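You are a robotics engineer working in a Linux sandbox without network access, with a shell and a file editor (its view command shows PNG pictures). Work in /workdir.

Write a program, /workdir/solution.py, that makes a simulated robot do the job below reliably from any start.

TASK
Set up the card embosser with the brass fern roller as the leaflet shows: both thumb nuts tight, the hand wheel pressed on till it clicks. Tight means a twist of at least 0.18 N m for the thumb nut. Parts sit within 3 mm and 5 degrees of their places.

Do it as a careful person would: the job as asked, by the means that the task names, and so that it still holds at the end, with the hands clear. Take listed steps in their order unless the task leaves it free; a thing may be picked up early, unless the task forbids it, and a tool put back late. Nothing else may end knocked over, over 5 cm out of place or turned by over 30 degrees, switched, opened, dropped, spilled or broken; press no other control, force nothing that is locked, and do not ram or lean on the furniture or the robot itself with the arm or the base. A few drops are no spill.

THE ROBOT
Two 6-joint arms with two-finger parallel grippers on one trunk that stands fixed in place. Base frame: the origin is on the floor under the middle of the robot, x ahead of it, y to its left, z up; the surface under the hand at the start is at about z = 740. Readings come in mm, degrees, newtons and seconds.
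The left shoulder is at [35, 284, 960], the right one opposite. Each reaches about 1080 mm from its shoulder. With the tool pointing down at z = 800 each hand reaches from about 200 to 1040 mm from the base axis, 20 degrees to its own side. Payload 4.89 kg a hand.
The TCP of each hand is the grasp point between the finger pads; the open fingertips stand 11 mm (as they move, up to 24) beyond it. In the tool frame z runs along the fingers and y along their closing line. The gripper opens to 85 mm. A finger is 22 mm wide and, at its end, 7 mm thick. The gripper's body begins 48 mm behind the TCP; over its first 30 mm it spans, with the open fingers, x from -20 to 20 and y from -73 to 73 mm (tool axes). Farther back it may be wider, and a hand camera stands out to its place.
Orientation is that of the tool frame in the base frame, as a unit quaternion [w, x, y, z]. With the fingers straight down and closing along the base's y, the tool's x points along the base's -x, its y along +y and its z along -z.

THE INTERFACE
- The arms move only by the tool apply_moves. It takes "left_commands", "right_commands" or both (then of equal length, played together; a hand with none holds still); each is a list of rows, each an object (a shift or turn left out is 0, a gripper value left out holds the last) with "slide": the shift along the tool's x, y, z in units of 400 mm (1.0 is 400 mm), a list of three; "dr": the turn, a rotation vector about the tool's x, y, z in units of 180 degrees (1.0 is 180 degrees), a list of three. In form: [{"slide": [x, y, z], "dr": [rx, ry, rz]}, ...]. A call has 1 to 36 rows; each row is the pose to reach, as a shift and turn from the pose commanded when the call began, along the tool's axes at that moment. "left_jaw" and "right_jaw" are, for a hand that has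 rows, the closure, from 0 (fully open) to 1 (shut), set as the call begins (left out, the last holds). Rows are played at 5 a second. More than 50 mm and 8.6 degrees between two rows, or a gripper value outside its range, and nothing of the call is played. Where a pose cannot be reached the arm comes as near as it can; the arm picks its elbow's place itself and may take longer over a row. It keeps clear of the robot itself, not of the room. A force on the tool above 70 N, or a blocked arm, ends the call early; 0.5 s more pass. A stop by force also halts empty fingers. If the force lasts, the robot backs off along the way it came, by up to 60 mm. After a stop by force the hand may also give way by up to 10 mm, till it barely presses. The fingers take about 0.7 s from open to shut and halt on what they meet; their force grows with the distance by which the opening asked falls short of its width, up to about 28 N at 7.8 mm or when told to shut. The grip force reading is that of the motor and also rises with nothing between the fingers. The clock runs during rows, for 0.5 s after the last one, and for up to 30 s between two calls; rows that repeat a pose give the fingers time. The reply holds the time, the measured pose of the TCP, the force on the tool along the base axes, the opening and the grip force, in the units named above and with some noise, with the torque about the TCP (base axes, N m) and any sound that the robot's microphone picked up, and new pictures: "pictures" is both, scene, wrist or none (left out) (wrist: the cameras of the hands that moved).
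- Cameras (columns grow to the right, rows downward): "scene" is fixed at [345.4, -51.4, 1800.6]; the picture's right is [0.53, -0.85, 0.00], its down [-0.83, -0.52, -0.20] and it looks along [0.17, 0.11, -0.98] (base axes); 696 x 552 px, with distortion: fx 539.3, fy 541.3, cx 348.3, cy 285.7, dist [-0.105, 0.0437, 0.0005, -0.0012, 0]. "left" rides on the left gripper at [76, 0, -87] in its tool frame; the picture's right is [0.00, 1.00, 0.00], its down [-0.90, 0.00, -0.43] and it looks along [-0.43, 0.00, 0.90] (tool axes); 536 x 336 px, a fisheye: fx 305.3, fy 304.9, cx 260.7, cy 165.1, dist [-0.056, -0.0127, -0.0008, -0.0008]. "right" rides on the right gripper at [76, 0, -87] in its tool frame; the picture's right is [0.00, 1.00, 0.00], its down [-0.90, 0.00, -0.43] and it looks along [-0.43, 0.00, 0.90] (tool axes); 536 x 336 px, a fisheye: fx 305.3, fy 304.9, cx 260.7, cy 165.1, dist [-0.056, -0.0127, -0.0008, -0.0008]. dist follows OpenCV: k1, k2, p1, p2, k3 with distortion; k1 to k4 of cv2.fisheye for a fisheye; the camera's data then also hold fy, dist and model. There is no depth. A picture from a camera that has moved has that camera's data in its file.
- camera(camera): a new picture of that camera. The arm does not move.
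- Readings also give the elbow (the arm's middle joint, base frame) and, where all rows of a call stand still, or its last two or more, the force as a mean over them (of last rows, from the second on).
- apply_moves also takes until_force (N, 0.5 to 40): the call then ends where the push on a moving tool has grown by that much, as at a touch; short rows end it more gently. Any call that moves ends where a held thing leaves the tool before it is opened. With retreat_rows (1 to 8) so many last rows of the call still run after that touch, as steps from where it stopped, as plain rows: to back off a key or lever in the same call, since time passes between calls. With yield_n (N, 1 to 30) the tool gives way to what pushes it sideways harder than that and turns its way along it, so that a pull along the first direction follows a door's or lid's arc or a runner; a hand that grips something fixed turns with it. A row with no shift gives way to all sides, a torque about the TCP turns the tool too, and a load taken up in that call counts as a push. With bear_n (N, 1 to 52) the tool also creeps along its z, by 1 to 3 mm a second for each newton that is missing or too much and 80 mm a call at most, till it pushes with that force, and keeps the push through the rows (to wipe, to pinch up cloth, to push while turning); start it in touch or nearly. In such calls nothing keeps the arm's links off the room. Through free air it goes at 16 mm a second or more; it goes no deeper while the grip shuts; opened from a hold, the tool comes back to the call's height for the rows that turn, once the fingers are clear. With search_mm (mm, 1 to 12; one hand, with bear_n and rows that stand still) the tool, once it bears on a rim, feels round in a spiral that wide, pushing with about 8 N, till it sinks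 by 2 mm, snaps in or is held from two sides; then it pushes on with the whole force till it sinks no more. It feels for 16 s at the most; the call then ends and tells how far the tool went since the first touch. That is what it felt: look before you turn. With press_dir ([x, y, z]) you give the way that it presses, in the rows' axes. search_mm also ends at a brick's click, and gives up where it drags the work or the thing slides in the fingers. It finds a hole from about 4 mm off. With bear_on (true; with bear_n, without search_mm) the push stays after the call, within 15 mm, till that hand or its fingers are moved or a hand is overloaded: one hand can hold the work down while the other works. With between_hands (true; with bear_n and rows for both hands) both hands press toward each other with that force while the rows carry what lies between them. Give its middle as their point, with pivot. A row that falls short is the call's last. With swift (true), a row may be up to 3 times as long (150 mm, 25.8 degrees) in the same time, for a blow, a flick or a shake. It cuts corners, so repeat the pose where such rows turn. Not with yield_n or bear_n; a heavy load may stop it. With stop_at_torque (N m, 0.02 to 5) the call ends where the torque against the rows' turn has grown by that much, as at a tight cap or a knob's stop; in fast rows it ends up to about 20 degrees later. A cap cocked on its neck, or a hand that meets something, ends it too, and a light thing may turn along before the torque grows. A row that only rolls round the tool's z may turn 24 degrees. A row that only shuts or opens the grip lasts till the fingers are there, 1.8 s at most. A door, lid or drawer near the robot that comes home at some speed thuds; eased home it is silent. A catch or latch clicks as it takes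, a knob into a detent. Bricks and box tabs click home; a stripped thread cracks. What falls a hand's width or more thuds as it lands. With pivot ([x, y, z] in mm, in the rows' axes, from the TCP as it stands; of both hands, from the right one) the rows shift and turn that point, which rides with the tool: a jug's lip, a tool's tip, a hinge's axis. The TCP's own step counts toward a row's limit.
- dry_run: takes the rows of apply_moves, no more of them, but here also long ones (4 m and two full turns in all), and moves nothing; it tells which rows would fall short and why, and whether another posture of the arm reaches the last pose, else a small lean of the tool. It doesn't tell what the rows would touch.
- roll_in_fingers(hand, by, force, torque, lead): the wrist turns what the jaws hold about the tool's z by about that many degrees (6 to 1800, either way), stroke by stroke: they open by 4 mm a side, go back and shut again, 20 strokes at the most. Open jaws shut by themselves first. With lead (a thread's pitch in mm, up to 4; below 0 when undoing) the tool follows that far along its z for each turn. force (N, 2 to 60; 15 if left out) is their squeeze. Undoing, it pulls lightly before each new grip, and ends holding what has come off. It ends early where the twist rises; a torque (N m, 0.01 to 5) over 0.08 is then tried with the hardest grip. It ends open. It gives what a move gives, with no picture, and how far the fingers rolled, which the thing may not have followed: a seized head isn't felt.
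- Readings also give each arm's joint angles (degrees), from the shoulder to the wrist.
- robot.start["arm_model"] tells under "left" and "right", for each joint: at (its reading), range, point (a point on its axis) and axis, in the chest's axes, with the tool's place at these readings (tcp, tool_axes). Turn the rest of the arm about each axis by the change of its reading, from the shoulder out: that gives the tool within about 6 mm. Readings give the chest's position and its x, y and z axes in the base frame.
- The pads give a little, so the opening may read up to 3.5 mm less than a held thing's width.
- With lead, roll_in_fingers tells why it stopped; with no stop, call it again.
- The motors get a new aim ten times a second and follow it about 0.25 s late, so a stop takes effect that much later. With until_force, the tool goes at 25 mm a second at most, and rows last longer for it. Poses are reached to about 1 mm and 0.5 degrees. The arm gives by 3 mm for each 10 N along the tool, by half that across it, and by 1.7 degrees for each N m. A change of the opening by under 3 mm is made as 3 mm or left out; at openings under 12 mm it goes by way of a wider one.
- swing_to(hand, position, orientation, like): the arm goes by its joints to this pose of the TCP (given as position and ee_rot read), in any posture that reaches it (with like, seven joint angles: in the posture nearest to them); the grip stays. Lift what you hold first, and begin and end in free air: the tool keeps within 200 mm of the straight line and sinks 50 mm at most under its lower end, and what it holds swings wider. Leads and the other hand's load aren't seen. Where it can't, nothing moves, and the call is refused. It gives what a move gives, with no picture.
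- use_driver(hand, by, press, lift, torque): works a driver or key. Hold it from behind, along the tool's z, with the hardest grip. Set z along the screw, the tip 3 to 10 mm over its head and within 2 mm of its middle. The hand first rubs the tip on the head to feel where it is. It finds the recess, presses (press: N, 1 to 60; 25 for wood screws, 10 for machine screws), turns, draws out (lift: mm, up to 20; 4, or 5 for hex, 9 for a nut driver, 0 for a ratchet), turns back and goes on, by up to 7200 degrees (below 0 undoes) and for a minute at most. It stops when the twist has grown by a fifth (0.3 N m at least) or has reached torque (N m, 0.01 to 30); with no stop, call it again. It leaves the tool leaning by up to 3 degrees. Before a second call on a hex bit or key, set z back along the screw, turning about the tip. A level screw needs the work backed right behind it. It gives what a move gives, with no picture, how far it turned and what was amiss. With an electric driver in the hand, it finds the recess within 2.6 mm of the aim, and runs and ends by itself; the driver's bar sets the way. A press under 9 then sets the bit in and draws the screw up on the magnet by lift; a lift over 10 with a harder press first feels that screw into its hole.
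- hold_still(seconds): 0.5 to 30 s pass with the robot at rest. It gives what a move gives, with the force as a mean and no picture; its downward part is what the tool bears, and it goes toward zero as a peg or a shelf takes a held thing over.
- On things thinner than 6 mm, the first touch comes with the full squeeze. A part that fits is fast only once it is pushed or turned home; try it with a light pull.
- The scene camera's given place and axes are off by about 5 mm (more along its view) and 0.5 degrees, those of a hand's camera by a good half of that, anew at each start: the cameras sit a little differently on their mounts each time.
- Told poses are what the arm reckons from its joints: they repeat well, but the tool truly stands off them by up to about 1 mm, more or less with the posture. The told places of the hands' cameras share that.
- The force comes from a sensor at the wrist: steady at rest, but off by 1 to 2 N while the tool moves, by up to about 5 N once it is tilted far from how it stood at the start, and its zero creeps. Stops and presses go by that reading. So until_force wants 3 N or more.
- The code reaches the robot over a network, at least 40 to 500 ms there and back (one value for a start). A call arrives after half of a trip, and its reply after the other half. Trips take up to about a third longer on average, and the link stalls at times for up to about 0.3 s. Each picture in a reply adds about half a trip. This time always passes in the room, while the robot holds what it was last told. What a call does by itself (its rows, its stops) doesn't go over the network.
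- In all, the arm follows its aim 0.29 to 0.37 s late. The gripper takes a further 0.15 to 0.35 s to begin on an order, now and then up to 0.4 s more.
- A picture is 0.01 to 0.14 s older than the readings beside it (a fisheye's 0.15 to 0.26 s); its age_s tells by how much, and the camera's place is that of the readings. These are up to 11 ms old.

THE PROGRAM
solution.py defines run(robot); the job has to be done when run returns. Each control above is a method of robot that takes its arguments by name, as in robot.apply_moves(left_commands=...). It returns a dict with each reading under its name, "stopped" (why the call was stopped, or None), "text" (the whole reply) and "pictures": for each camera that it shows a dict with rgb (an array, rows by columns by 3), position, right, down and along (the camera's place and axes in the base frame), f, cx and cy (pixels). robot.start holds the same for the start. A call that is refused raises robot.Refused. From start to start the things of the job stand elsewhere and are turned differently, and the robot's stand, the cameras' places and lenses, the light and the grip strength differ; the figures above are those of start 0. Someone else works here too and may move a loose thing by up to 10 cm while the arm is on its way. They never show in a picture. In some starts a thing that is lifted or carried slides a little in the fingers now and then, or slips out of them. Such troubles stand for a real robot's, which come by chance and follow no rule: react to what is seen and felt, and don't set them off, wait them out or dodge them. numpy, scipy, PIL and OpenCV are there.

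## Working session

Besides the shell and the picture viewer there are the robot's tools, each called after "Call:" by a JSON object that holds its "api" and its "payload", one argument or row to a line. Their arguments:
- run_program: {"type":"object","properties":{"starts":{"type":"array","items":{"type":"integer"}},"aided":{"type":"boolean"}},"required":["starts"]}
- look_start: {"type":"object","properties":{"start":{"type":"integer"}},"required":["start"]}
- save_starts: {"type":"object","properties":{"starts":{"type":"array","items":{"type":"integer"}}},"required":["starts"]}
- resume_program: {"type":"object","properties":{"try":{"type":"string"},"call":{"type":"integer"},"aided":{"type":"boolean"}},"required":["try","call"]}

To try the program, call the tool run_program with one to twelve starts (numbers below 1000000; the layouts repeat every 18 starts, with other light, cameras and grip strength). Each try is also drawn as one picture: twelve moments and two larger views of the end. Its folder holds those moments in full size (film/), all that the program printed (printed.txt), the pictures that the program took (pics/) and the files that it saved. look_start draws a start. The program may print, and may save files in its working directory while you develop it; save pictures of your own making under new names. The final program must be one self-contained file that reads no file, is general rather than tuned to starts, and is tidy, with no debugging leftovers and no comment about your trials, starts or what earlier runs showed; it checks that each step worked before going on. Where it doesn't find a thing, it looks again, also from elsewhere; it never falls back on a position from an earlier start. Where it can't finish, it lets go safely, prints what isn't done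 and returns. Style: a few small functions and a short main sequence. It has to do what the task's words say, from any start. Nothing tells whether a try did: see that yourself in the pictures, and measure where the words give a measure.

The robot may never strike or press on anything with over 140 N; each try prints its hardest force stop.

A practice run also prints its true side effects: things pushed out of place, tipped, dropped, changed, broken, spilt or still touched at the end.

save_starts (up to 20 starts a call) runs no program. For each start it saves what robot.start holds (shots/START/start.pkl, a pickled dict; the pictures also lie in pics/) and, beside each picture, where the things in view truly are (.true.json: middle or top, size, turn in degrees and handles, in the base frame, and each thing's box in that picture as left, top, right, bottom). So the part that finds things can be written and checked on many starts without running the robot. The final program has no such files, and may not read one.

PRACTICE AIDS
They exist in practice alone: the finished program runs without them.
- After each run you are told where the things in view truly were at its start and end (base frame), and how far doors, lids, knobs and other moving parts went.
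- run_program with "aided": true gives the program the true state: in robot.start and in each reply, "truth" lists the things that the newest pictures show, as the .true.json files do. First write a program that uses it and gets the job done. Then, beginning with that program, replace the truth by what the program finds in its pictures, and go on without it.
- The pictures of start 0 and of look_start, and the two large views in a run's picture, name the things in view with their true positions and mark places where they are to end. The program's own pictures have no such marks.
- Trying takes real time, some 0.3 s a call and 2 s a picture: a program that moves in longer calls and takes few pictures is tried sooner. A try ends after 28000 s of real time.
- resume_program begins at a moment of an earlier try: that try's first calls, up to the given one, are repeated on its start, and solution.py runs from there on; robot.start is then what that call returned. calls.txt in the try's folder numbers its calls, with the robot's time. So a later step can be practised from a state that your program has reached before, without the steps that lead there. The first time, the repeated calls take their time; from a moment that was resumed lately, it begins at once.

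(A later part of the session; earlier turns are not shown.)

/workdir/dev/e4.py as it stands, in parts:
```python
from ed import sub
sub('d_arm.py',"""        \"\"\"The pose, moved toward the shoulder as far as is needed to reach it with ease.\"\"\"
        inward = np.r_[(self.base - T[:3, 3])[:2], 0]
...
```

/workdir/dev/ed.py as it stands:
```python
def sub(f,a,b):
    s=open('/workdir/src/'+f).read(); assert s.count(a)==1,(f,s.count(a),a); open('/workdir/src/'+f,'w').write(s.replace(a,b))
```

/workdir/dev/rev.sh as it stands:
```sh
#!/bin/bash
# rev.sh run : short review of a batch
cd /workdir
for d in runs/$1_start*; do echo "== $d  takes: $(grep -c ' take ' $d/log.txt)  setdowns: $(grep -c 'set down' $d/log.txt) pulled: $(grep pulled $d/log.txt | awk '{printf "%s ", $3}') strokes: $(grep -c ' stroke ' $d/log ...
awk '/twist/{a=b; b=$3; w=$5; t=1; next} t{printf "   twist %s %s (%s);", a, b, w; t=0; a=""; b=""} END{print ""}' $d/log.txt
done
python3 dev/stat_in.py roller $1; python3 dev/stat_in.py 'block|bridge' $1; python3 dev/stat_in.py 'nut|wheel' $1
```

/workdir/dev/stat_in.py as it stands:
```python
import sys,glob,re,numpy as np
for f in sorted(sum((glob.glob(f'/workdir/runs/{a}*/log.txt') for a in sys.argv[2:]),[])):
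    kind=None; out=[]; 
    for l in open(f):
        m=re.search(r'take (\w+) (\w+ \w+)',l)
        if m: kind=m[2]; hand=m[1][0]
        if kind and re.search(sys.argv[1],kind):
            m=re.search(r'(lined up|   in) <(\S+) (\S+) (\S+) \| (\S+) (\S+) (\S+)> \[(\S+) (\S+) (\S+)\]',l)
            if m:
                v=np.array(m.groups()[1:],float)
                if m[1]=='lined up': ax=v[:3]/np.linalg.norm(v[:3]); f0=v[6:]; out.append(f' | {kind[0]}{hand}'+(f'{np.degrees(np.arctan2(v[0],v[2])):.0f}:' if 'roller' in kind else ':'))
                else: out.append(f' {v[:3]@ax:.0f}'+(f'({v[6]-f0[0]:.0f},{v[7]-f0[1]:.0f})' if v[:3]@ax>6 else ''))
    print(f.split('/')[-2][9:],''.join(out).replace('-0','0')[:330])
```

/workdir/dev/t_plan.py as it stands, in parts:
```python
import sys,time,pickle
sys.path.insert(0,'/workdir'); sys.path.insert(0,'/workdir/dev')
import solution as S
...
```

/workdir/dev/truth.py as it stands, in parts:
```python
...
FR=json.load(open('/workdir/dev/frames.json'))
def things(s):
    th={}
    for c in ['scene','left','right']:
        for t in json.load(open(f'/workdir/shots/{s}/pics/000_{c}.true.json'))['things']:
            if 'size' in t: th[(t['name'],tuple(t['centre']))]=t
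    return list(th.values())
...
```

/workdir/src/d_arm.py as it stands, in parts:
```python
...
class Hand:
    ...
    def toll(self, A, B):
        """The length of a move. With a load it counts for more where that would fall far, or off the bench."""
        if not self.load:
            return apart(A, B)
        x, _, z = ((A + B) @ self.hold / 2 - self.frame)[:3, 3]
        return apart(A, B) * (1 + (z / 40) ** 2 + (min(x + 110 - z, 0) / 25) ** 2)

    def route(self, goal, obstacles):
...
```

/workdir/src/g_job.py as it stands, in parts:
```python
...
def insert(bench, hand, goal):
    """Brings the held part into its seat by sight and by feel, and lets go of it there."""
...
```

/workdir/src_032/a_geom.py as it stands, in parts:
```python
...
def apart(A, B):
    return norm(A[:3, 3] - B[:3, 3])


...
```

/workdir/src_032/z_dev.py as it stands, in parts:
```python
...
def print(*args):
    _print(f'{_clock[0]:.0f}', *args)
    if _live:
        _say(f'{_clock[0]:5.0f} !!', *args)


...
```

```bash
cd /workdir; cat > /tmp/e.py <<'E'
import sys; sys.path.insert(0,'/workdir/dev')
from ed import sub
sub('d_arm.py','''        x, _, z = ((A + B) @ self.hold / 2 - self.frame)[:3, 3]
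        return apart(A, B) * (1 + (z / 40) ** 2 + (min(x + 110 - z, 0) / 25) ** 2)
''','''        x, _, z = np.linspace(*((T @ self.hold - self.frame)[:3, 3] for T in (A, B)), 7)[1::2].T
        return apart(A, B) * np.mean(1 + (z / 50) ** 2 + (np.minimum(x + 110 - z, 0) / 20) ** 2)
''')
E
python3 /tmp/e.py; ./build.sh dev; cd dev; (python3 t_plan3.py 5 9 13 > /tmp/off/a.txt &); python3 t_plan3.py 3 16 14 > /tmp/off/b.txt; sleep 40; cat /tmp/off/a.txt /tmp/off/b.txt | sed -E 's/ v2 c[0-9/]+ room[0-9]+//g; s/MOVE.*\| fit/M+fit/' | grep -v -E "hand w|rubber|fern" | cut -c1-130
```

```text
1520 ../solution.py
layout 5 True
   early thumb nut right 25.0 room 9.7 [ 0.03 -0.   -1.  ] [-0.01  1.   -0.  ] <-20.0 140.0 0.5 | 0.0 0.0 29.9>
   pressu fit r lean0>0 rows27 high6 from[-16 136  98] minx-16 x-120 z127 2.3s
   pressu fit r lean0>0 rows16 high6 from[  20 -115   90] minx0 x-107 z140 2.2s
   bridge fit r lean0>0 rows35 high12 from[  20 -175   73] minx-0 x-0 z180 2.6s
   thumb  fit r lean0>0 rows21 high7 from[ -3 129  74] minx-10 x-50 z140 2.6s
   thumb  fit r lean0>0 rows25 high8 from[   0 -215   80] minx-20 x-126 z140 2.4s
layout 9 True
   pressu fit r lean0>0 rows23 high6 from[-60  75  98] minx-60 x-102 z127 2.4s
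   pressu fit r lean0>0 rows17 high6 from[   0 -115   90] minx0 x-94 z140 2.4s
   bridge fit r lean0>0 rows21 high12 from[  20 -175   73] minx-0 x-16 z180 2.9s
   thumb  fit l lean0>0 rows32 high13 from[-87 112  74] minx-87 x-125 z140 3.0s
   thumb  fit r lean0>0 rows27 high8 from[  20 -215   80] minx-20 x-20 z140 2.0s
layout 13 True
   pressu fit r lean10>10 rows36 high7 from[  -6 -300   80] minx-60 x-110 z127 3.3s
   pressu fit r lean0>0 rows18 high6 from[   0 -115   90] minx-0 x-3 z140 2.2s
   bridge fit r lean0>0 rows16 high12 from[   0 -175   73] minx0 x-36 z180 3.1s
   thumb  fit l lean0>0 rows36 high14 from[-94 107  72] minx-94 x-145 z140 3.5s
   thumb  M+fit r lean0>0 rows25 high8 from[   0 -215   80] minx-20 x-20 z140 2.3s
layout 3 True
   pressu M+fit l lean10>10 rows25 high10 from[-62  -2  75] minx-62 x-71 z127 2.7s
   pressu M+fit r lean10>10 rows11 high6 from[   0 -115   90] minx-0 x-13 z140 2.2s
   bridge fit l lean0>0 rows30 high12 from[ -61 -235   80] minx-61 x-96 z180 3.7s
   thumb  fit l lean0>0 rows34 high8 from[ 20 135  73] minx20 x-121 z140 2.5s
   thumb  M+fit l lean0>0 rows29 high7 from[ -19 -203   80] minx-20 x-20 z140 2.1s
layout 16 True
   pressu fit r lean10>10 rows21 high8 from[-60 115  80] minx-60 x-68 z127 2.1s
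   pressu fit r lean0>0 rows13 high6 from[   0 -115   90] minx0 x-77 z140 2.2s
   bridge fit r lean0>0 rows40 high12 from[  20 -175   73] minx-0 x-0 z180 2.7s
   thumb  fit l lean0>0 rows37 high8 from[ 20 135  73] minx20 x-124 z140 2.7s
   thumb  fit r lean0>0 rows27 high8 from[   0 -215   80] minx-20 x-49 z140 2.3s
layout 14 True
   pressu fit l lean0>0 rows13 high6 from[-60  75  98] minx-60 x-92 z127 2.4s
   pressu fit r lean0>0 rows19 high6 from[  20 -115   90] minx-0 x-0 z140 2.2s
   bridge fit r lean0>0 rows26 high12 from[  20 -175   73] minx-0 x-23 z180 2.9s
   thumb  fit l lean0>0 rows33 high8 from[ 19 135  73] minx19 x-121 z140 2.8s
   thumb  fit r lean0>0 rows13 high8 from[  20 -215   80] minx-20 x-20 z140 2.6s
```

Call:
{"api": "run_program", "payload": {
  "starts": [178,179,180,181,182,183,184,186,187,188,189,190]
}}

```text
start 178: the program ran to its end; ended at 906 s after 361 calls; force stops 0; side effects: none; picture: runs/033_start178/film.png
truly, at the start (base frame, mm): rubber roller middle [777.0, 378.0, 772.0], turned -5.0 degrees; fern roller middle [850.0, 380.0, 772.0], turned -5.0 degrees; pressure block middle [739.0, -259.0, 752.0], turned -80.0 degrees; pressure block middle [817.0, -168.0, 752.0], turned 112.0 degrees; bridge plate middle [903.0, -310.0, 755.0], turned 92.0 degrees; thumb nut middle [783.0, -372.0, 747.0], turned 60.0 degrees; thumb nut middle [711.0, -40.0, 747.0], turned -44.0 degrees; hand wheel middle [1024.0, -285.0, 772.0], turned -148.0 degrees
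truly, at the end (base frame, mm): rubber roller middle [835.0, 17.0, 784.0], turned 0.0 degrees; fern roller middle [835.0, 26.0, 820.0], turned 0.0 degrees; bridge plate middle [835.0, 25.0, 870.0], turned -90.0 degrees; thumb nut middle [815.0, -30.0, 870.0], turned 159.0 degrees; thumb nut middle [855.0, 80.0, 870.0], turned 70.0 degrees; hand wheel middle [835.0, -52.0, 784.0], turned -180.0 degrees; gift tray middle [705.0, 620.0, 760.0], turned -90.0 degrees
259 Trying again: the pressure block is no longer where it was.
901 The embosser is set up.

start 179: the program ran to its end; ended at 854 s after 336 calls; force stops 0; side effects: none; picture: runs/033_start179/film.png
truly, at the start (base frame, mm): rubber roller middle [694.0, 435.0, 772.0], turned -1.0 degrees; fern roller middle [766.0, 443.0, 772.0], turned -1.0 degrees; pressure block middle [530.0, 89.0, 752.0], turned -39.0 degrees; pressure block middle [659.0, 193.0, 752.0], turned -148.0 degrees; bridge plate middle [593.0, -179.0, 755.0], turned 75.0 degrees; thumb nut middle [714.0, -279.0, 747.0], turned -111.0 degrees; thumb nut middle [776.0, -264.0, 747.0], turned 80.0 degrees; hand wheel middle [771.0, -209.0, 772.0], turned -180.0 degrees; chock block middle [769.0, -209.0, 746.0], turned -90.0 degrees; embosser leaflet middle [856.0, 54.0, 873.0], turned -87.0 degrees
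truly, at the end (base frame, mm): rubber roller middle [685.0, 67.0, 784.0], turned 0.0 degrees; fern roller middle [685.0, 75.0, 820.0], turned 0.0 degrees; pressure block middle [685.0, 20.0, 842.0], turned -90.0 degrees; bridge plate middle [685.0, 75.0, 870.0], turned 90.0 degrees; thumb nut middle [665.0, 20.0, 870.0], turned 38.0 degrees; thumb nut middle [705.0, 130.0, 870.0], turned 169.0 degrees; hand wheel middle [685.0, -2.0, 784.0], turned -180.0 degrees; yellow t-shirt middle [583.0, -646.0, 762.0], its own corners (two of the hem, then the upper outer ends) [[564.0, -698.0, 743.0], [582.0, -639.0, 742.0], [650.0, -667.0, 741.0], [471.0, -596.0, 741.0]], the middle of its top edge [591.0, -589.0, 742.0], 22% lying open; gift tray middle [555.0, 670.0, 760.0], turned -90.0 degrees
263 Trying again: the fingers did not close on the part.
848 The embosser is set up.

start 180: the program ran to its end; ended at 780 s after 328 calls; force stops 0; side effects: none; picture: runs/033_start180/film.png
truly, at the start (base frame, mm): rubber roller middle [578.0, 313.0, 772.0], turned 31.0 degrees; fern roller middle [635.0, 357.0, 772.0], turned 31.0 degrees; pressure block middle [580.0, -271.0, 752.0], turned -101.0 degrees; pressure block middle [823.0, -256.0, 752.0], turned 67.0 degrees; bridge plate middle [568.0, 70.0, 755.0], turned 99.0 degrees; thumb nut middle [667.0, -181.0, 747.0], turned 134.0 degrees; thumb nut middle [562.0, -161.0, 747.0], turned 81.0 degrees; hand wheel middle [833.0, -182.0, 772.0], turned -142.0 degrees; chock block middle [832.0, -184.0, 746.0], turned -52.0 degrees; roller cradle middle [636.0, 357.0, 757.0], turned -59.0 degrees; ribbed roller middle [697.0, 394.0, 772.0], turned 31.0 degrees
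truly, at the end (base frame, mm): rubber roller middle [685.0, 67.0, 784.0], turned 0.0 degrees; fern roller middle [685.0, 76.0, 820.0], turned 0.0 degrees; pressure block middle [685.0, 20.0, 842.0], turned -90.0 degrees; bridge plate middle [686.0, 75.0, 870.0], turned 90.0 degrees; thumb nut middle [705.0, 130.0, 870.0], turned -99.0 degrees; thumb nut middle [665.0, 20.0, 870.0], turned -143.0 degrees; hand wheel middle [685.0, -2.0, 784.0], turned -180.0 degrees; yellow t-shirt middle [583.0, -646.0, 762.0], its own corners (two of the hem, then the upper outer ends) [[564.0, -698.0, 743.0], [582.0, -639.0, 742.0], [650.0, -667.0, 741.0], [471.0, -596.0, 741.0]], the middle of its top edge [591.0, -589.0, 742.0], 22% lying open; roller cradle middle [635.0, 357.0, 757.0], turned -59.0 degrees; gift tray middle [555.0, 670.0, 760.0], turned -90.0 degrees; ribbed roller middle [697.0, 394.0, 772.0], turned 31.0 degrees
774 The embosser is set up.

start 181: the program ran to its end; ended at 992 s after 357 calls; force stops 0; side effects: none; picture: runs/033_start181/film.png
truly, at the start (base frame, mm): rubber roller middle [593.0, 364.0, 772.0], turned 5.0 degrees; fern roller middle [664.0, 378.0, 772.0], turned 5.0 degrees; pressure block middle [598.0, 72.0, 752.0], turned -75.0 degrees; pressure block middle [768.0, -104.0, 752.0], turned 53.0 degrees; bridge plate middle [674.0, -153.0, 755.0], turned 82.0 degrees; thumb nut middle [610.0, -22.0, 747.0], turned 121.0 degrees; thumb nut middle [604.0, -324.0, 747.0], turned -116.0 degrees; hand wheel middle [846.0, -271.0, 772.0], turned 141.0 degrees; ribbed roller middle [736.0, 384.0, 772.0], turned 5.0 degrees; roller cradle middle [665.0, 378.0, 757.0], turned -85.0 degrees; embosser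 leaflet middle [908.0, 65.0, 873.0], turned -89.0 degrees
truly, at the end (base frame, mm): rubber roller middle [735.0, 67.0, 784.0], turned 0.0 degrees; fern roller middle [735.0, 76.0, 820.0], turned 0.0 degrees; pressure block middle [735.0, 20.0, 842.0], turned 90.0 degrees; bridge plate middle [735.0, 75.0, 870.0], turned 90.0 degrees; thumb nut middle [755.0, 130.0, 870.0], turned -108.0 degrees; thumb nut middle [715.0, 20.0, 870.0], turned -22.0 degrees; hand wheel middle [735.0, -2.0, 784.0], turned 0.0 degrees; yellow t-shirt middle [633.0, -646.0, 762.0], its own corners (two of the hem, then the upper outer ends) [[614.0, -698.0, 743.0], [632.0, -639.0, 742.0], [700.0, -667.0, 741.0], [521.0, -596.0, 741.0]], the middle of its top edge [641.0, -589.0, 742.0], 22% lying open; roller cradle middle [664.0, 378.0, 757.0], turned -85.0 degrees; gift tray middle [605.0, 670.0, 760.0], turned -90.0 degrees; ribbed roller middle [735.0, 384.0, 772.0], turned 5.0 degrees
234 Trying again: the pressure block is no longer where it was.
986 The embosser is set up.

start 182: the program ran to its end; ended at 790 s after 329 calls; force stops 0; side effects: none; picture: runs/033_start182/film.png
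truly, at the start (base frame, mm): rubber roller middle [687.0, 367.0, 772.0], turned 6.0 degrees; fern roller middle [758.0, 383.0, 772.0], turned 6.0 degrees; pressure block middle [684.0, 10.0, 752.0], turned -73.0 degrees; pressure block middle [697.0, -180.0, 752.0], turned -99.0 degrees; bridge plate middle [746.0, -367.0, 755.0], turned -169.0 degrees; thumb nut middle [835.0, -263.0, 747.0], turned -141.0 degrees; thumb nut middle [816.0, -42.0, 747.0], turned -48.0 degrees; hand wheel middle [964.0, -249.0, 772.0], turned -169.0 degrees; roller cradle middle [758.0, 383.0, 757.0], turned -84.0 degrees; ribbed roller middle [829.0, 391.0, 772.0], turned 6.0 degrees
truly, at the end (base frame, mm): rubber roller middle [785.0, 67.0, 784.0], turned 0.0 degrees; fern roller middle [785.0, 75.0, 820.0], turned 0.0 degrees; pressure block middle [785.0, 130.0, 842.0], turned -90.0 degrees; pressure block middle [785.0, 20.0, 842.0], turned -90.0 degrees; bridge plate middle [785.0, 74.0, 870.0], turned -90.0 degrees; thumb nut middle [765.0, 20.0, 870.0], turned -26.0 degrees; thumb nut middle [805.0, 130.0, 870.0], turned 159.0 degrees; hand wheel middle [785.0, -2.0, 784.0], turned 180.0 degrees; yellow t-shirt middle [683.0, -646.0, 762.0], its own corners (two of the hem, then the upper outer ends) [[664.0, -698.0, 743.0], [682.0, -639.0, 742.0], [750.0, -667.0, 741.0], [571.0, -596.0, 741.0]], the middle of its top edge [691.0, -589.0, 742.0], 22% lying open; gift tray middle [655.0, 670.0, 760.0], turned -90.0 degrees
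784 The embosser is set up.

start 183: the program ran to its end; ended at 1095 s after 402 calls; force stops 0; side effects: none; picture: runs/033_start183/film.png
truly, at the start (base frame, mm): rubber roller middle [690.0, 469.0, 772.0], turned 2.0 degrees; fern roller middle [761.0, 480.0, 772.0], turned 2.0 degrees; pressure block middle [1030.0, -129.0, 752.0], turned 71.0 degrees; pressure block middle [853.0, -165.0, 752.0], turned 0.0 degrees; bridge plate middle [738.0, -35.0, 755.0], turned 27.0 degrees; thumb nut middle [1054.0, -214.0, 747.0], turned -124.0 degrees; thumb nut middle [714.0, 135.0, 747.0], turned -175.0 degrees; hand wheel middle [919.0, -242.0, 772.0], turned -152.0 degrees; roller cradle middle [762.0, 480.0, 757.0], turned -88.0 degrees; ribbed roller middle [833.0, 483.0, 772.0], turned 2.0 degrees
truly, at the end (base frame, mm): rubber roller middle [835.0, 117.0, 784.0], turned 0.0 degrees; fern roller middle [835.0, 126.0, 820.0], turned 0.0 degrees; pressure block middle [835.0, 180.0, 842.0], turned -90.0 degrees; bridge plate middle [835.0, 125.0, 870.0], turned -90.0 degrees; thumb nut middle [815.0, 70.0, 870.0], turned 23.0 degrees; thumb nut middle [855.0, 180.0, 870.0], turned 18.0 degrees; hand wheel middle [835.0, 48.0, 784.0], turned 180.0 degrees; yellow t-shirt middle [733.0, -596.0, 762.0], its own corners (two of the hem, then the upper outer ends) [[714.0, -648.0, 743.0], [732.0, -589.0, 742.0], [800.0, -617.0, 741.0], [621.0, -546.0, 741.0]], the middle of its top edge [741.0, -539.0, 742.0], 22% lying open; roller cradle middle [762.0, 480.0, 757.0], turned -88.0 degrees
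442 Trying again: the bridge plate slipped out of the fingers.
543 Trying again: the thumb nut slipped out of the fingers.
1088 The embosser is set up.

start 184: the program ran to its end; ended at 828 s after 344 calls; force stops 0; side effects: none; picture: runs/033_start184/film.png
truly, at the start (base frame, mm): rubber roller middle [678.0, 262.0, 772.0], turned -23.0 degrees; fern roller middle [748.0, 243.0, 772.0], turned -23.0 degrees; pressure block middle [713.0, -301.0, 752.0], turned -124.0 degrees; pressure block middle [688.0, -107.0, 752.0], turned 60.0 degrees; bridge plate middle [858.0, -359.0, 755.0], turned 64.0 degrees; thumb nut middle [627.0, -79.0, 747.0], turned 111.0 degrees; thumb nut middle [1015.0, -283.0, 747.0], turned -95.0 degrees; hand wheel middle [963.0, -350.0, 772.0], turned -175.0 degrees; roller cradle middle [748.0, 242.0, 757.0], turned -113.0 degrees; ribbed roller middle [814.0, 215.0, 772.0], turned -23.0 degrees
truly, at the end (base frame, mm): rubber roller middle [785.0, -33.0, 784.0], turned 0.0 degrees; fern roller middle [785.0, -25.0, 820.0], turned 0.0 degrees; pressure block middle [785.0, -80.0, 842.0], turned -90.0 degrees; pressure block middle [785.0, 30.0, 842.0], turned 90.0 degrees; bridge plate middle [784.0, -25.0, 870.0], turned 90.0 degrees; thumb nut middle [805.0, 30.0, 870.0], turned -112.0 degrees; thumb nut middle [765.0, -80.0, 870.0], turned -19.0 degrees; hand wheel middle [785.0, -102.0, 784.0], turned -180.0 degrees; gift tray middle [655.0, 570.0, 760.0], turned -90.0 degrees
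820 The embosser is set up.

start 186: the program ran to its end; ended at 1063 s after 374 calls; force stops 0; side effects: none; picture: runs/033_start186/film.png
truly, at the start (base frame, mm): rubber roller middle [766.0, 432.0, 772.0], turned 5.0 degrees; fern roller middle [837.0, 447.0, 772.0], turned 5.0 degrees; pressure block middle [799.0, -269.0, 752.0], turned 29.0 degrees; pressure block middle [1052.0, -126.0, 752.0], turned -174.0 degrees; bridge plate middle [734.0, -66.0, 755.0], turned -129.0 degrees; thumb nut middle [775.0, 213.0, 747.0], turned 82.0 degrees; thumb nut middle [866.0, -208.0, 747.0], turned -52.0 degrees; hand wheel middle [900.0, -116.0, 772.0], turned 167.0 degrees
truly, at the end (base frame, mm): rubber roller middle [835.0, 117.0, 784.0], turned 0.0 degrees; fern roller middle [835.0, 126.0, 820.0], turned 0.0 degrees; pressure block middle [835.0, 180.0, 842.0], turned -90.0 degrees; bridge plate middle [835.0, 125.0, 870.0], turned 90.0 degrees; thumb nut middle [855.0, 180.0, 870.0], turned -61.0 degrees; thumb nut middle [815.0, 70.0, 870.0], turned 111.0 degrees; hand wheel middle [835.0, 48.0, 784.0], turned -180.0 degrees; yellow t-shirt middle [733.0, -596.0, 762.0], its own corners (two of the hem, then the upper outer ends) [[714.0, -648.0, 743.0], [732.0, -589.0, 742.0], [800.0, -617.0, 741.0], [621.0, -546.0, 741.0]], the middle of its top edge [741.0, -539.0, 742.0], 22% lying open
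1056 The embosser is set up.

start 187: the program ran to its end; ended at 900 s after 368 calls; force stops 0; side effects: none; picture: runs/033_start187/film.png
truly, at the start (base frame, mm): rubber roller middle [546.0, 323.0, 772.0], turned -7.0 degrees; fern roller middle [619.0, 322.0, 772.0], turned -7.0 degrees; pressure block middle [617.0, -410.0, 752.0], turned -92.0 degrees; pressure block middle [709.0, -179.0, 752.0], turned 44.0 degrees; bridge plate middle [893.0, -405.0, 755.0], turned -174.0 degrees; thumb nut middle [781.0, -370.0, 747.0], turned -39.0 degrees; thumb nut middle [661.0, -277.0, 747.0], turned -147.0 degrees; hand wheel middle [939.0, -231.0, 772.0], turned 178.0 degrees; ribbed roller middle [690.0, 314.0, 772.0], turned -7.0 degrees; embosser leaflet middle [867.0, 28.0, 873.0], turned -92.0 degrees; roller cradle middle [620.0, 322.0, 757.0], turned -97.0 degrees
truly, at the end (base frame, mm): rubber roller middle [685.0, -33.0, 784.0], turned 0.0 degrees; fern roller middle [685.0, -25.0, 820.0], turned 0.0 degrees; pressure block middle [685.0, -80.0, 842.0], turned -90.0 degrees; bridge plate middle [686.0, -24.0, 870.0], turned -90.0 degrees; thumb nut middle [665.0, -80.0, 870.0], turned 66.0 degrees; thumb nut middle [705.0, 30.0, 870.0], turned -8.0 degrees; hand wheel middle [685.0, -102.0, 784.0], turned -180.0 degrees; gift tray middle [555.0, 570.0, 760.0], turned -90.0 degrees; roller cradle middle [620.0, 322.0, 757.0], turned -97.0 degrees; ribbed roller middle [690.0, 314.0, 772.0], turned -7.0 degrees; yellow t-shirt middle [583.0, -746.0, 762.0], its own corners (two of the hem, then the upper outer ends) [[564.0, -798.0, 743.0], [582.0, -739.0, 742.0], [650.0, -767.0, 741.0], [471.0, -696.0, 741.0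]], the middle of its top edge [591.0, -689.0, 742.0], 22% lying open
894 The embosser is set up.

start 188: the program ran to its end; ended at 837 s after 327 calls; force stops 0; side effects: none; picture: runs/033_start188/film.png
truly, at the start (base frame, mm): rubber roller middle [733.0, 333.0, 772.0], turned -2.0 degrees; fern roller middle [805.0, 340.0, 772.0], turned -2.0 degrees; pressure block middle [682.0, -117.0, 752.0], turned -172.0 degrees; pressure block middle [764.0, -328.0, 752.0], turned 9.0 degrees; bridge plate middle [771.0, -218.0, 755.0], turned -98.0 degrees; thumb nut middle [955.0, -424.0, 747.0], turned -139.0 degrees; thumb nut middle [871.0, -368.0, 747.0], turned -11.0 degrees; hand wheel middle [1029.0, -285.0, 772.0], turned -168.0 degrees
truly, at the end (base frame, mm): rubber roller middle [785.0, -33.0, 784.0], turned 0.0 degrees; fern roller middle [785.0, -25.0, 820.0], turned 0.0 degrees; pressure block middle [785.0, 30.0, 842.0], turned 90.0 degrees; bridge plate middle [785.0, -25.0, 870.0], turned -90.0 degrees; thumb nut middle [765.0, -80.0, 870.0], turned -20.0 degrees; thumb nut middle [805.0, 30.0, 870.0], turned 114.0 degrees; hand wheel middle [785.0, -102.0, 784.0], turned 180.0 degrees; gift tray middle [655.0, 570.0, 760.0], turned -90.0 degrees
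831 The embosser is set up.

start 189: the program ran to its end; ended at 1029 s after 363 calls; force stops 0; side effects: none; picture: runs/033_start189/film.png
truly, at the start (base frame, mm): rubber roller middle [546.0, 207.0, 772.0], turned -14.0 degrees; fern roller middle [618.0, 198.0, 772.0], turned -14.0 degrees; pressure block middle [642.0, -442.0, 752.0], turned -116.0 degrees; pressure block middle [581.0, -18.0, 752.0], turned 178.0 degrees; bridge plate middle [665.0, -346.0, 755.0], turned -153.0 degrees; thumb nut middle [836.0, -331.0, 747.0], turned -29.0 degrees; thumb nut middle [557.0, -91.0, 747.0], turned 104.0 degrees; hand wheel middle [913.0, -370.0, 772.0], turned -156.0 degrees; ribbed roller middle [687.0, 180.0, 772.0], turned -14.0 degrees; roller cradle middle [618.0, 197.0, 757.0], turned -104.0 degrees; embosser leaflet middle [852.0, 9.0, 873.0], turned -92.0 degrees
truly, at the end (base frame, mm): rubber roller middle [685.0, -83.0, 784.0], turned 0.0 degrees; fern roller middle [685.0, -75.0, 820.0], turned 0.0 degrees; pressure block middle [685.0, -130.0, 842.0], turned -90.0 degrees; bridge plate middle [685.0, -75.0, 870.0], turned -90.0 degrees; thumb nut middle [665.0, -130.0, 870.0], turned 66.0 degrees; thumb nut middle [705.0, -20.0, 870.0], turned -67.0 degrees; hand wheel middle [685.0, -152.0, 784.0], turned -180.0 degrees; gift tray middle [555.0, 520.0, 760.0], turned -90.0 degrees
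466 Trying again: the thumb nut slipped out of the fingers.
498 Trying again: the thumb nut slipped out of the fingers.
1020 The embosser is set up.

start 190: the program ran to its end; ended at 847 s after 347 calls; force stops 0; side effects: none; picture: runs/033_start190/film.png
truly, at the start (base frame, mm): rubber roller middle [704.0, 424.0, 772.0], turned -1.0 degrees; fern roller middle [776.0, 432.0, 772.0], turned -1.0 degrees; pressure block middle [572.0, 323.0, 752.0], turned 75.0 degrees; pressure block middle [535.0, -280.0, 752.0], turned 120.0 degrees; bridge plate middle [678.0, -150.0, 755.0], turned -128.0 degrees; thumb nut middle [834.0, -227.0, 747.0], turned 59.0 degrees; thumb nut middle [584.0, 136.0, 747.0], turned -106.0 degrees; hand wheel middle [844.0, -131.0, 772.0], turned -176.0 degrees; embosser leaflet middle [880.0, 124.0, 873.0], turned -91.0 degrees; chock block middle [843.0, -131.0, 746.0], turned -86.0 degrees
truly, at the end (base frame, mm): rubber roller middle [685.0, 117.0, 784.0], turned 0.0 degrees; fern roller middle [685.0, 126.0, 820.0], turned 0.0 degrees; pressure block middle [685.0, 180.0, 842.0], turned 90.0 degrees; pressure block middle [685.0, 70.0, 842.0], turned 90.0 degrees; bridge plate middle [684.0, 125.0, 870.0], turned -90.0 degrees; thumb nut middle [665.0, 70.0, 870.0], turned -142.0 degrees; thumb nut middle [705.0, 180.0, 870.0], turned 21.0 degrees; hand wheel middle [685.0, 48.0, 784.0], turned -180.0 degrees; yellow t-shirt middle [583.0, -596.0, 762.0], its own corners (two of the hem, then the upper outer ends) [[564.0, -648.0, 743.0], [582.0, -589.0, 742.0], [650.0, -617.0, 741.0], [471.0, -546.0, 741.0]], the middle of its top edge [591.0, -539.0, 742.0], 22% lying open; gift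 tray middle [555.0, 720.0, 760.0], turned -90.0 degrees
204 Trying again: the pressure block is no longer where it was.
841 The embosser is set up.
```

```bash
cd /workdir; cp -r src src_033; grep -h LEANT runs/033*/log.txt | head -3; dev/rev.sh 033 2>&1 | grep -v "^==" | cut -c1-120 | awk 'NR<=12{printf "%s\n",$0} NR>12 && /\(/{print}'; cd dev; cat truth.py | head -30; python3 - <<'E'
from truth import *
import numpy as np
for s in range(18):
    F=FR[str(s)][:2]; o=[]
    for t in things(s):
        c=t['centre']; n=t['name']
        if n.split()[-1] in('roller','block','plate','nut','wheel','leaflet') and 'ribbed' not in n and 'chock' not in n and 'rubber' not in n:
            o.append(f"{n.split()[-1][:2]}({c[0]-F[0]:.0f},{c[1]-F[1]:.0f}"+(f",{t.get('yaw',0):.0f})" if n.split()[-1] in('roller','wheel','leaflet') else ')'))
    print(s,np.round(F),' '.join(o))
E
```

```text
   twist 0.25 0.24 (25.20);   twist 0.28 0.28 (24.10);
   twist 0.32 0.34 (24.50);   twist 0.27 0.30 (24.10);
   twist 0.28 0.33 (24.40);   twist 0.28 0.33 (24.00);
   twist 0.20 0.25 (25.30);   twist 0.29 0.36 (23.90);
   twist 0.21 0.25 (25.20);   twist 0.24 0.41 (24.40);
   twist 0.24 0.40 (24.30);   twist 0.28 0.34 (24.00);
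   twist 0.29 0.31 (24.10);   twist 0.25 0.32 (24.10);
   twist 0.20 0.23 (26.00);   twist 0.28 0.35 (24.00);
   twist 0.27 0.36 (24.10);   twist 0.29 0.41 (24.10);
   twist 0.23 0.34 (24.00);   twist 0.26 0.34 (24.00);
   twist 0.28 0.37 (24.00);   twist 0.23 0.36 (24.00);
   twist 0.31 0.32 (24.00);   twist 0.30 0.32 (24.00);
179  | rl0: 70(0,0) 61(-1,-1) 0 | fl0: 0
180  | rl0: 1 | fl0: 35(0,0) 24(-1,0) 1
181  | rl0: 74(0,0) 73(0,0) | rl0: 70(0,0) 1 | fl0: 1
184  | rl0: 74(-1,0) 73(0,0) | rl0: 1 | fl0: 1
188  | rl0: 12(-1,0) 1 | fl0: 1
187  | pr: -1 | pl: 23(0,0) 22(0,0) | pl: 22(1,-1) 22(0,0) | pl: 1 | pr: 1 | br: 1
178  | tl: 5 | tr: 5 | hr: 12(-1,-2) 1
184  | tl: 5 | tr: 5 | hr: 12(-1,2) 1
187  | tr: 5 | tr: 4 | hr: 13(0,-1) 2
189  | tl: 5 | tr: 4 | hr: 11(-1,1) 1
import json,pickle,numpy as np
FR=json.load(open('/workdir/dev/frames.json'))
def things(s):
    th={}
    for c in ['scene','left','right']:
        for t in json.load(open(f'/workdir/shots/{s}/pics/000_{c}.true.json'))['things']:
            if 'size' in t: th[(t['name'],tuple(t['centre']))]=t
    return list(th.values())
if __name__=='__main__':
  for s in range(18):
    f=FR[str(s)]; th=things(s)
    print(s,np.round(f[:2]),'; '.join(f"{t['name'].split()[0][:4]}{t['name'].split()[-1][:1]} {t['centre'][0]-f[0]:.0f},{t['centre'][1]-f[1]:.0f} {t.get('yaw',999):.0f}" for t in th), {t['foot_top_z'][0] for t in th if 'block' in t['name']})
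0 [685.  78.] ro(-50,279,31) bl(-105,-349) bl(138,-334) pl(-117,-8) nu(-18,-259) nu(-123,-239) wh(148,-260,-142) le(188,9,-90)
1 [735.  74.] ro(-71,304,5) bl(-137,-2) bl(33,-178) pl(-61,-227) nu(-125,-96) nu(-131,-398) wh(111,-345,141)
2 [782.  73.] ro(-24,310,6) bl(-98,-63) bl(-85,-253) pl(-36,-440) nu(53,-336) nu(34,-115) wh(182,-322,-169)
3 [833. 157.] ro(-72,323,2) bl(197,-286) bl(20,-322) pl(-95,-192) nu(221,-371) nu(-119,-22) wh(86,-399,-152)
4 [782. -27.] ro(-34,270,-23) bl(-69,-274) bl(-94,-80) pl(76,-332) nu(-155,-52) nu(233,-256) wh(181,-323,-175)
5 [833. -76.] ro(-40,302,30) bl(-130,-347) bl(-49,-196) pl(42,-283) nu(67,17) nu(-133,-97) wh(219,-265,176)
6 [839. 125.] ro(-2,322,5) bl(-40,-394) bl(213,-251) pl(-105,-191) nu(-64,88) nu(27,-333) wh(61,-241,167)
7 [683. -28.] ro(-64,350,-7) bl(-66,-382) bl(26,-151) pl(210,-377) nu(98,-342) nu(-22,-249) wh(256,-203,178)
8 [783. -23.] ro(22,363,-2) bl(-101,-94) bl(-19,-305) pl(-12,-195) nu(172,-401) nu(88,-345) wh(246,-262,-168)
9 [685. -79.] ro(-67,277,-14) bl(-43,-363) bl(-104,61) pl(-20,-267) nu(151,-252) nu(-128,-12) wh(228,-291,-156) le(167,88,-92)
10 [686. 122.] ro(90,310,-1) bl(-114,201) bl(-151,-402) pl(-8,-272) nu(148,-349) nu(-102,14) wh(158,-253,-176)
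11 [833. -23.] ro(-56,326,4) bl(-37,143) bl(21,-376) pl(-142,-276) nu(-36,-149) nu(-27,-307) wh(84,-271,-151)
12 [682.  25.] ro(89,342,8) bl(-104,-73) bl(46,-222) pl(8,-363) nu(-124,35) nu(-29,-236) wh(178,-263,170)
13 [734.  21.] ro(-49,245,27) bl(94,-216) bl(-3,-333) pl(-54,-227) nu(244,-281) nu(-94,-79) wh(172,-236,152) le(188,39,-90)
14 [734. -27.] ro(20,362,2) bl(155,-390) bl(-93,113) pl(-24,-341) nu(16,-130) nu(-122,22) wh(137,-276,176)
15 [835.  73.] ro(-70,286,10) bl(-76,119) bl(173,-360) pl(-50,-153) nu(-100,-324) nu(56,-281) wh(192,-294,164)
16 [828.  27.] ro(22,353,-5) bl(-89,-286) bl(-11,-195) pl(75,-337) nu(-45,-399) nu(-117,-67) wh(196,-312,-148)
17 [683.  74.] ro(83,369,-1) bl(-153,15) bl(-24,119) pl(-90,-253) nu(31,-353) nu(93,-338) wh(88,-283,-180)
```

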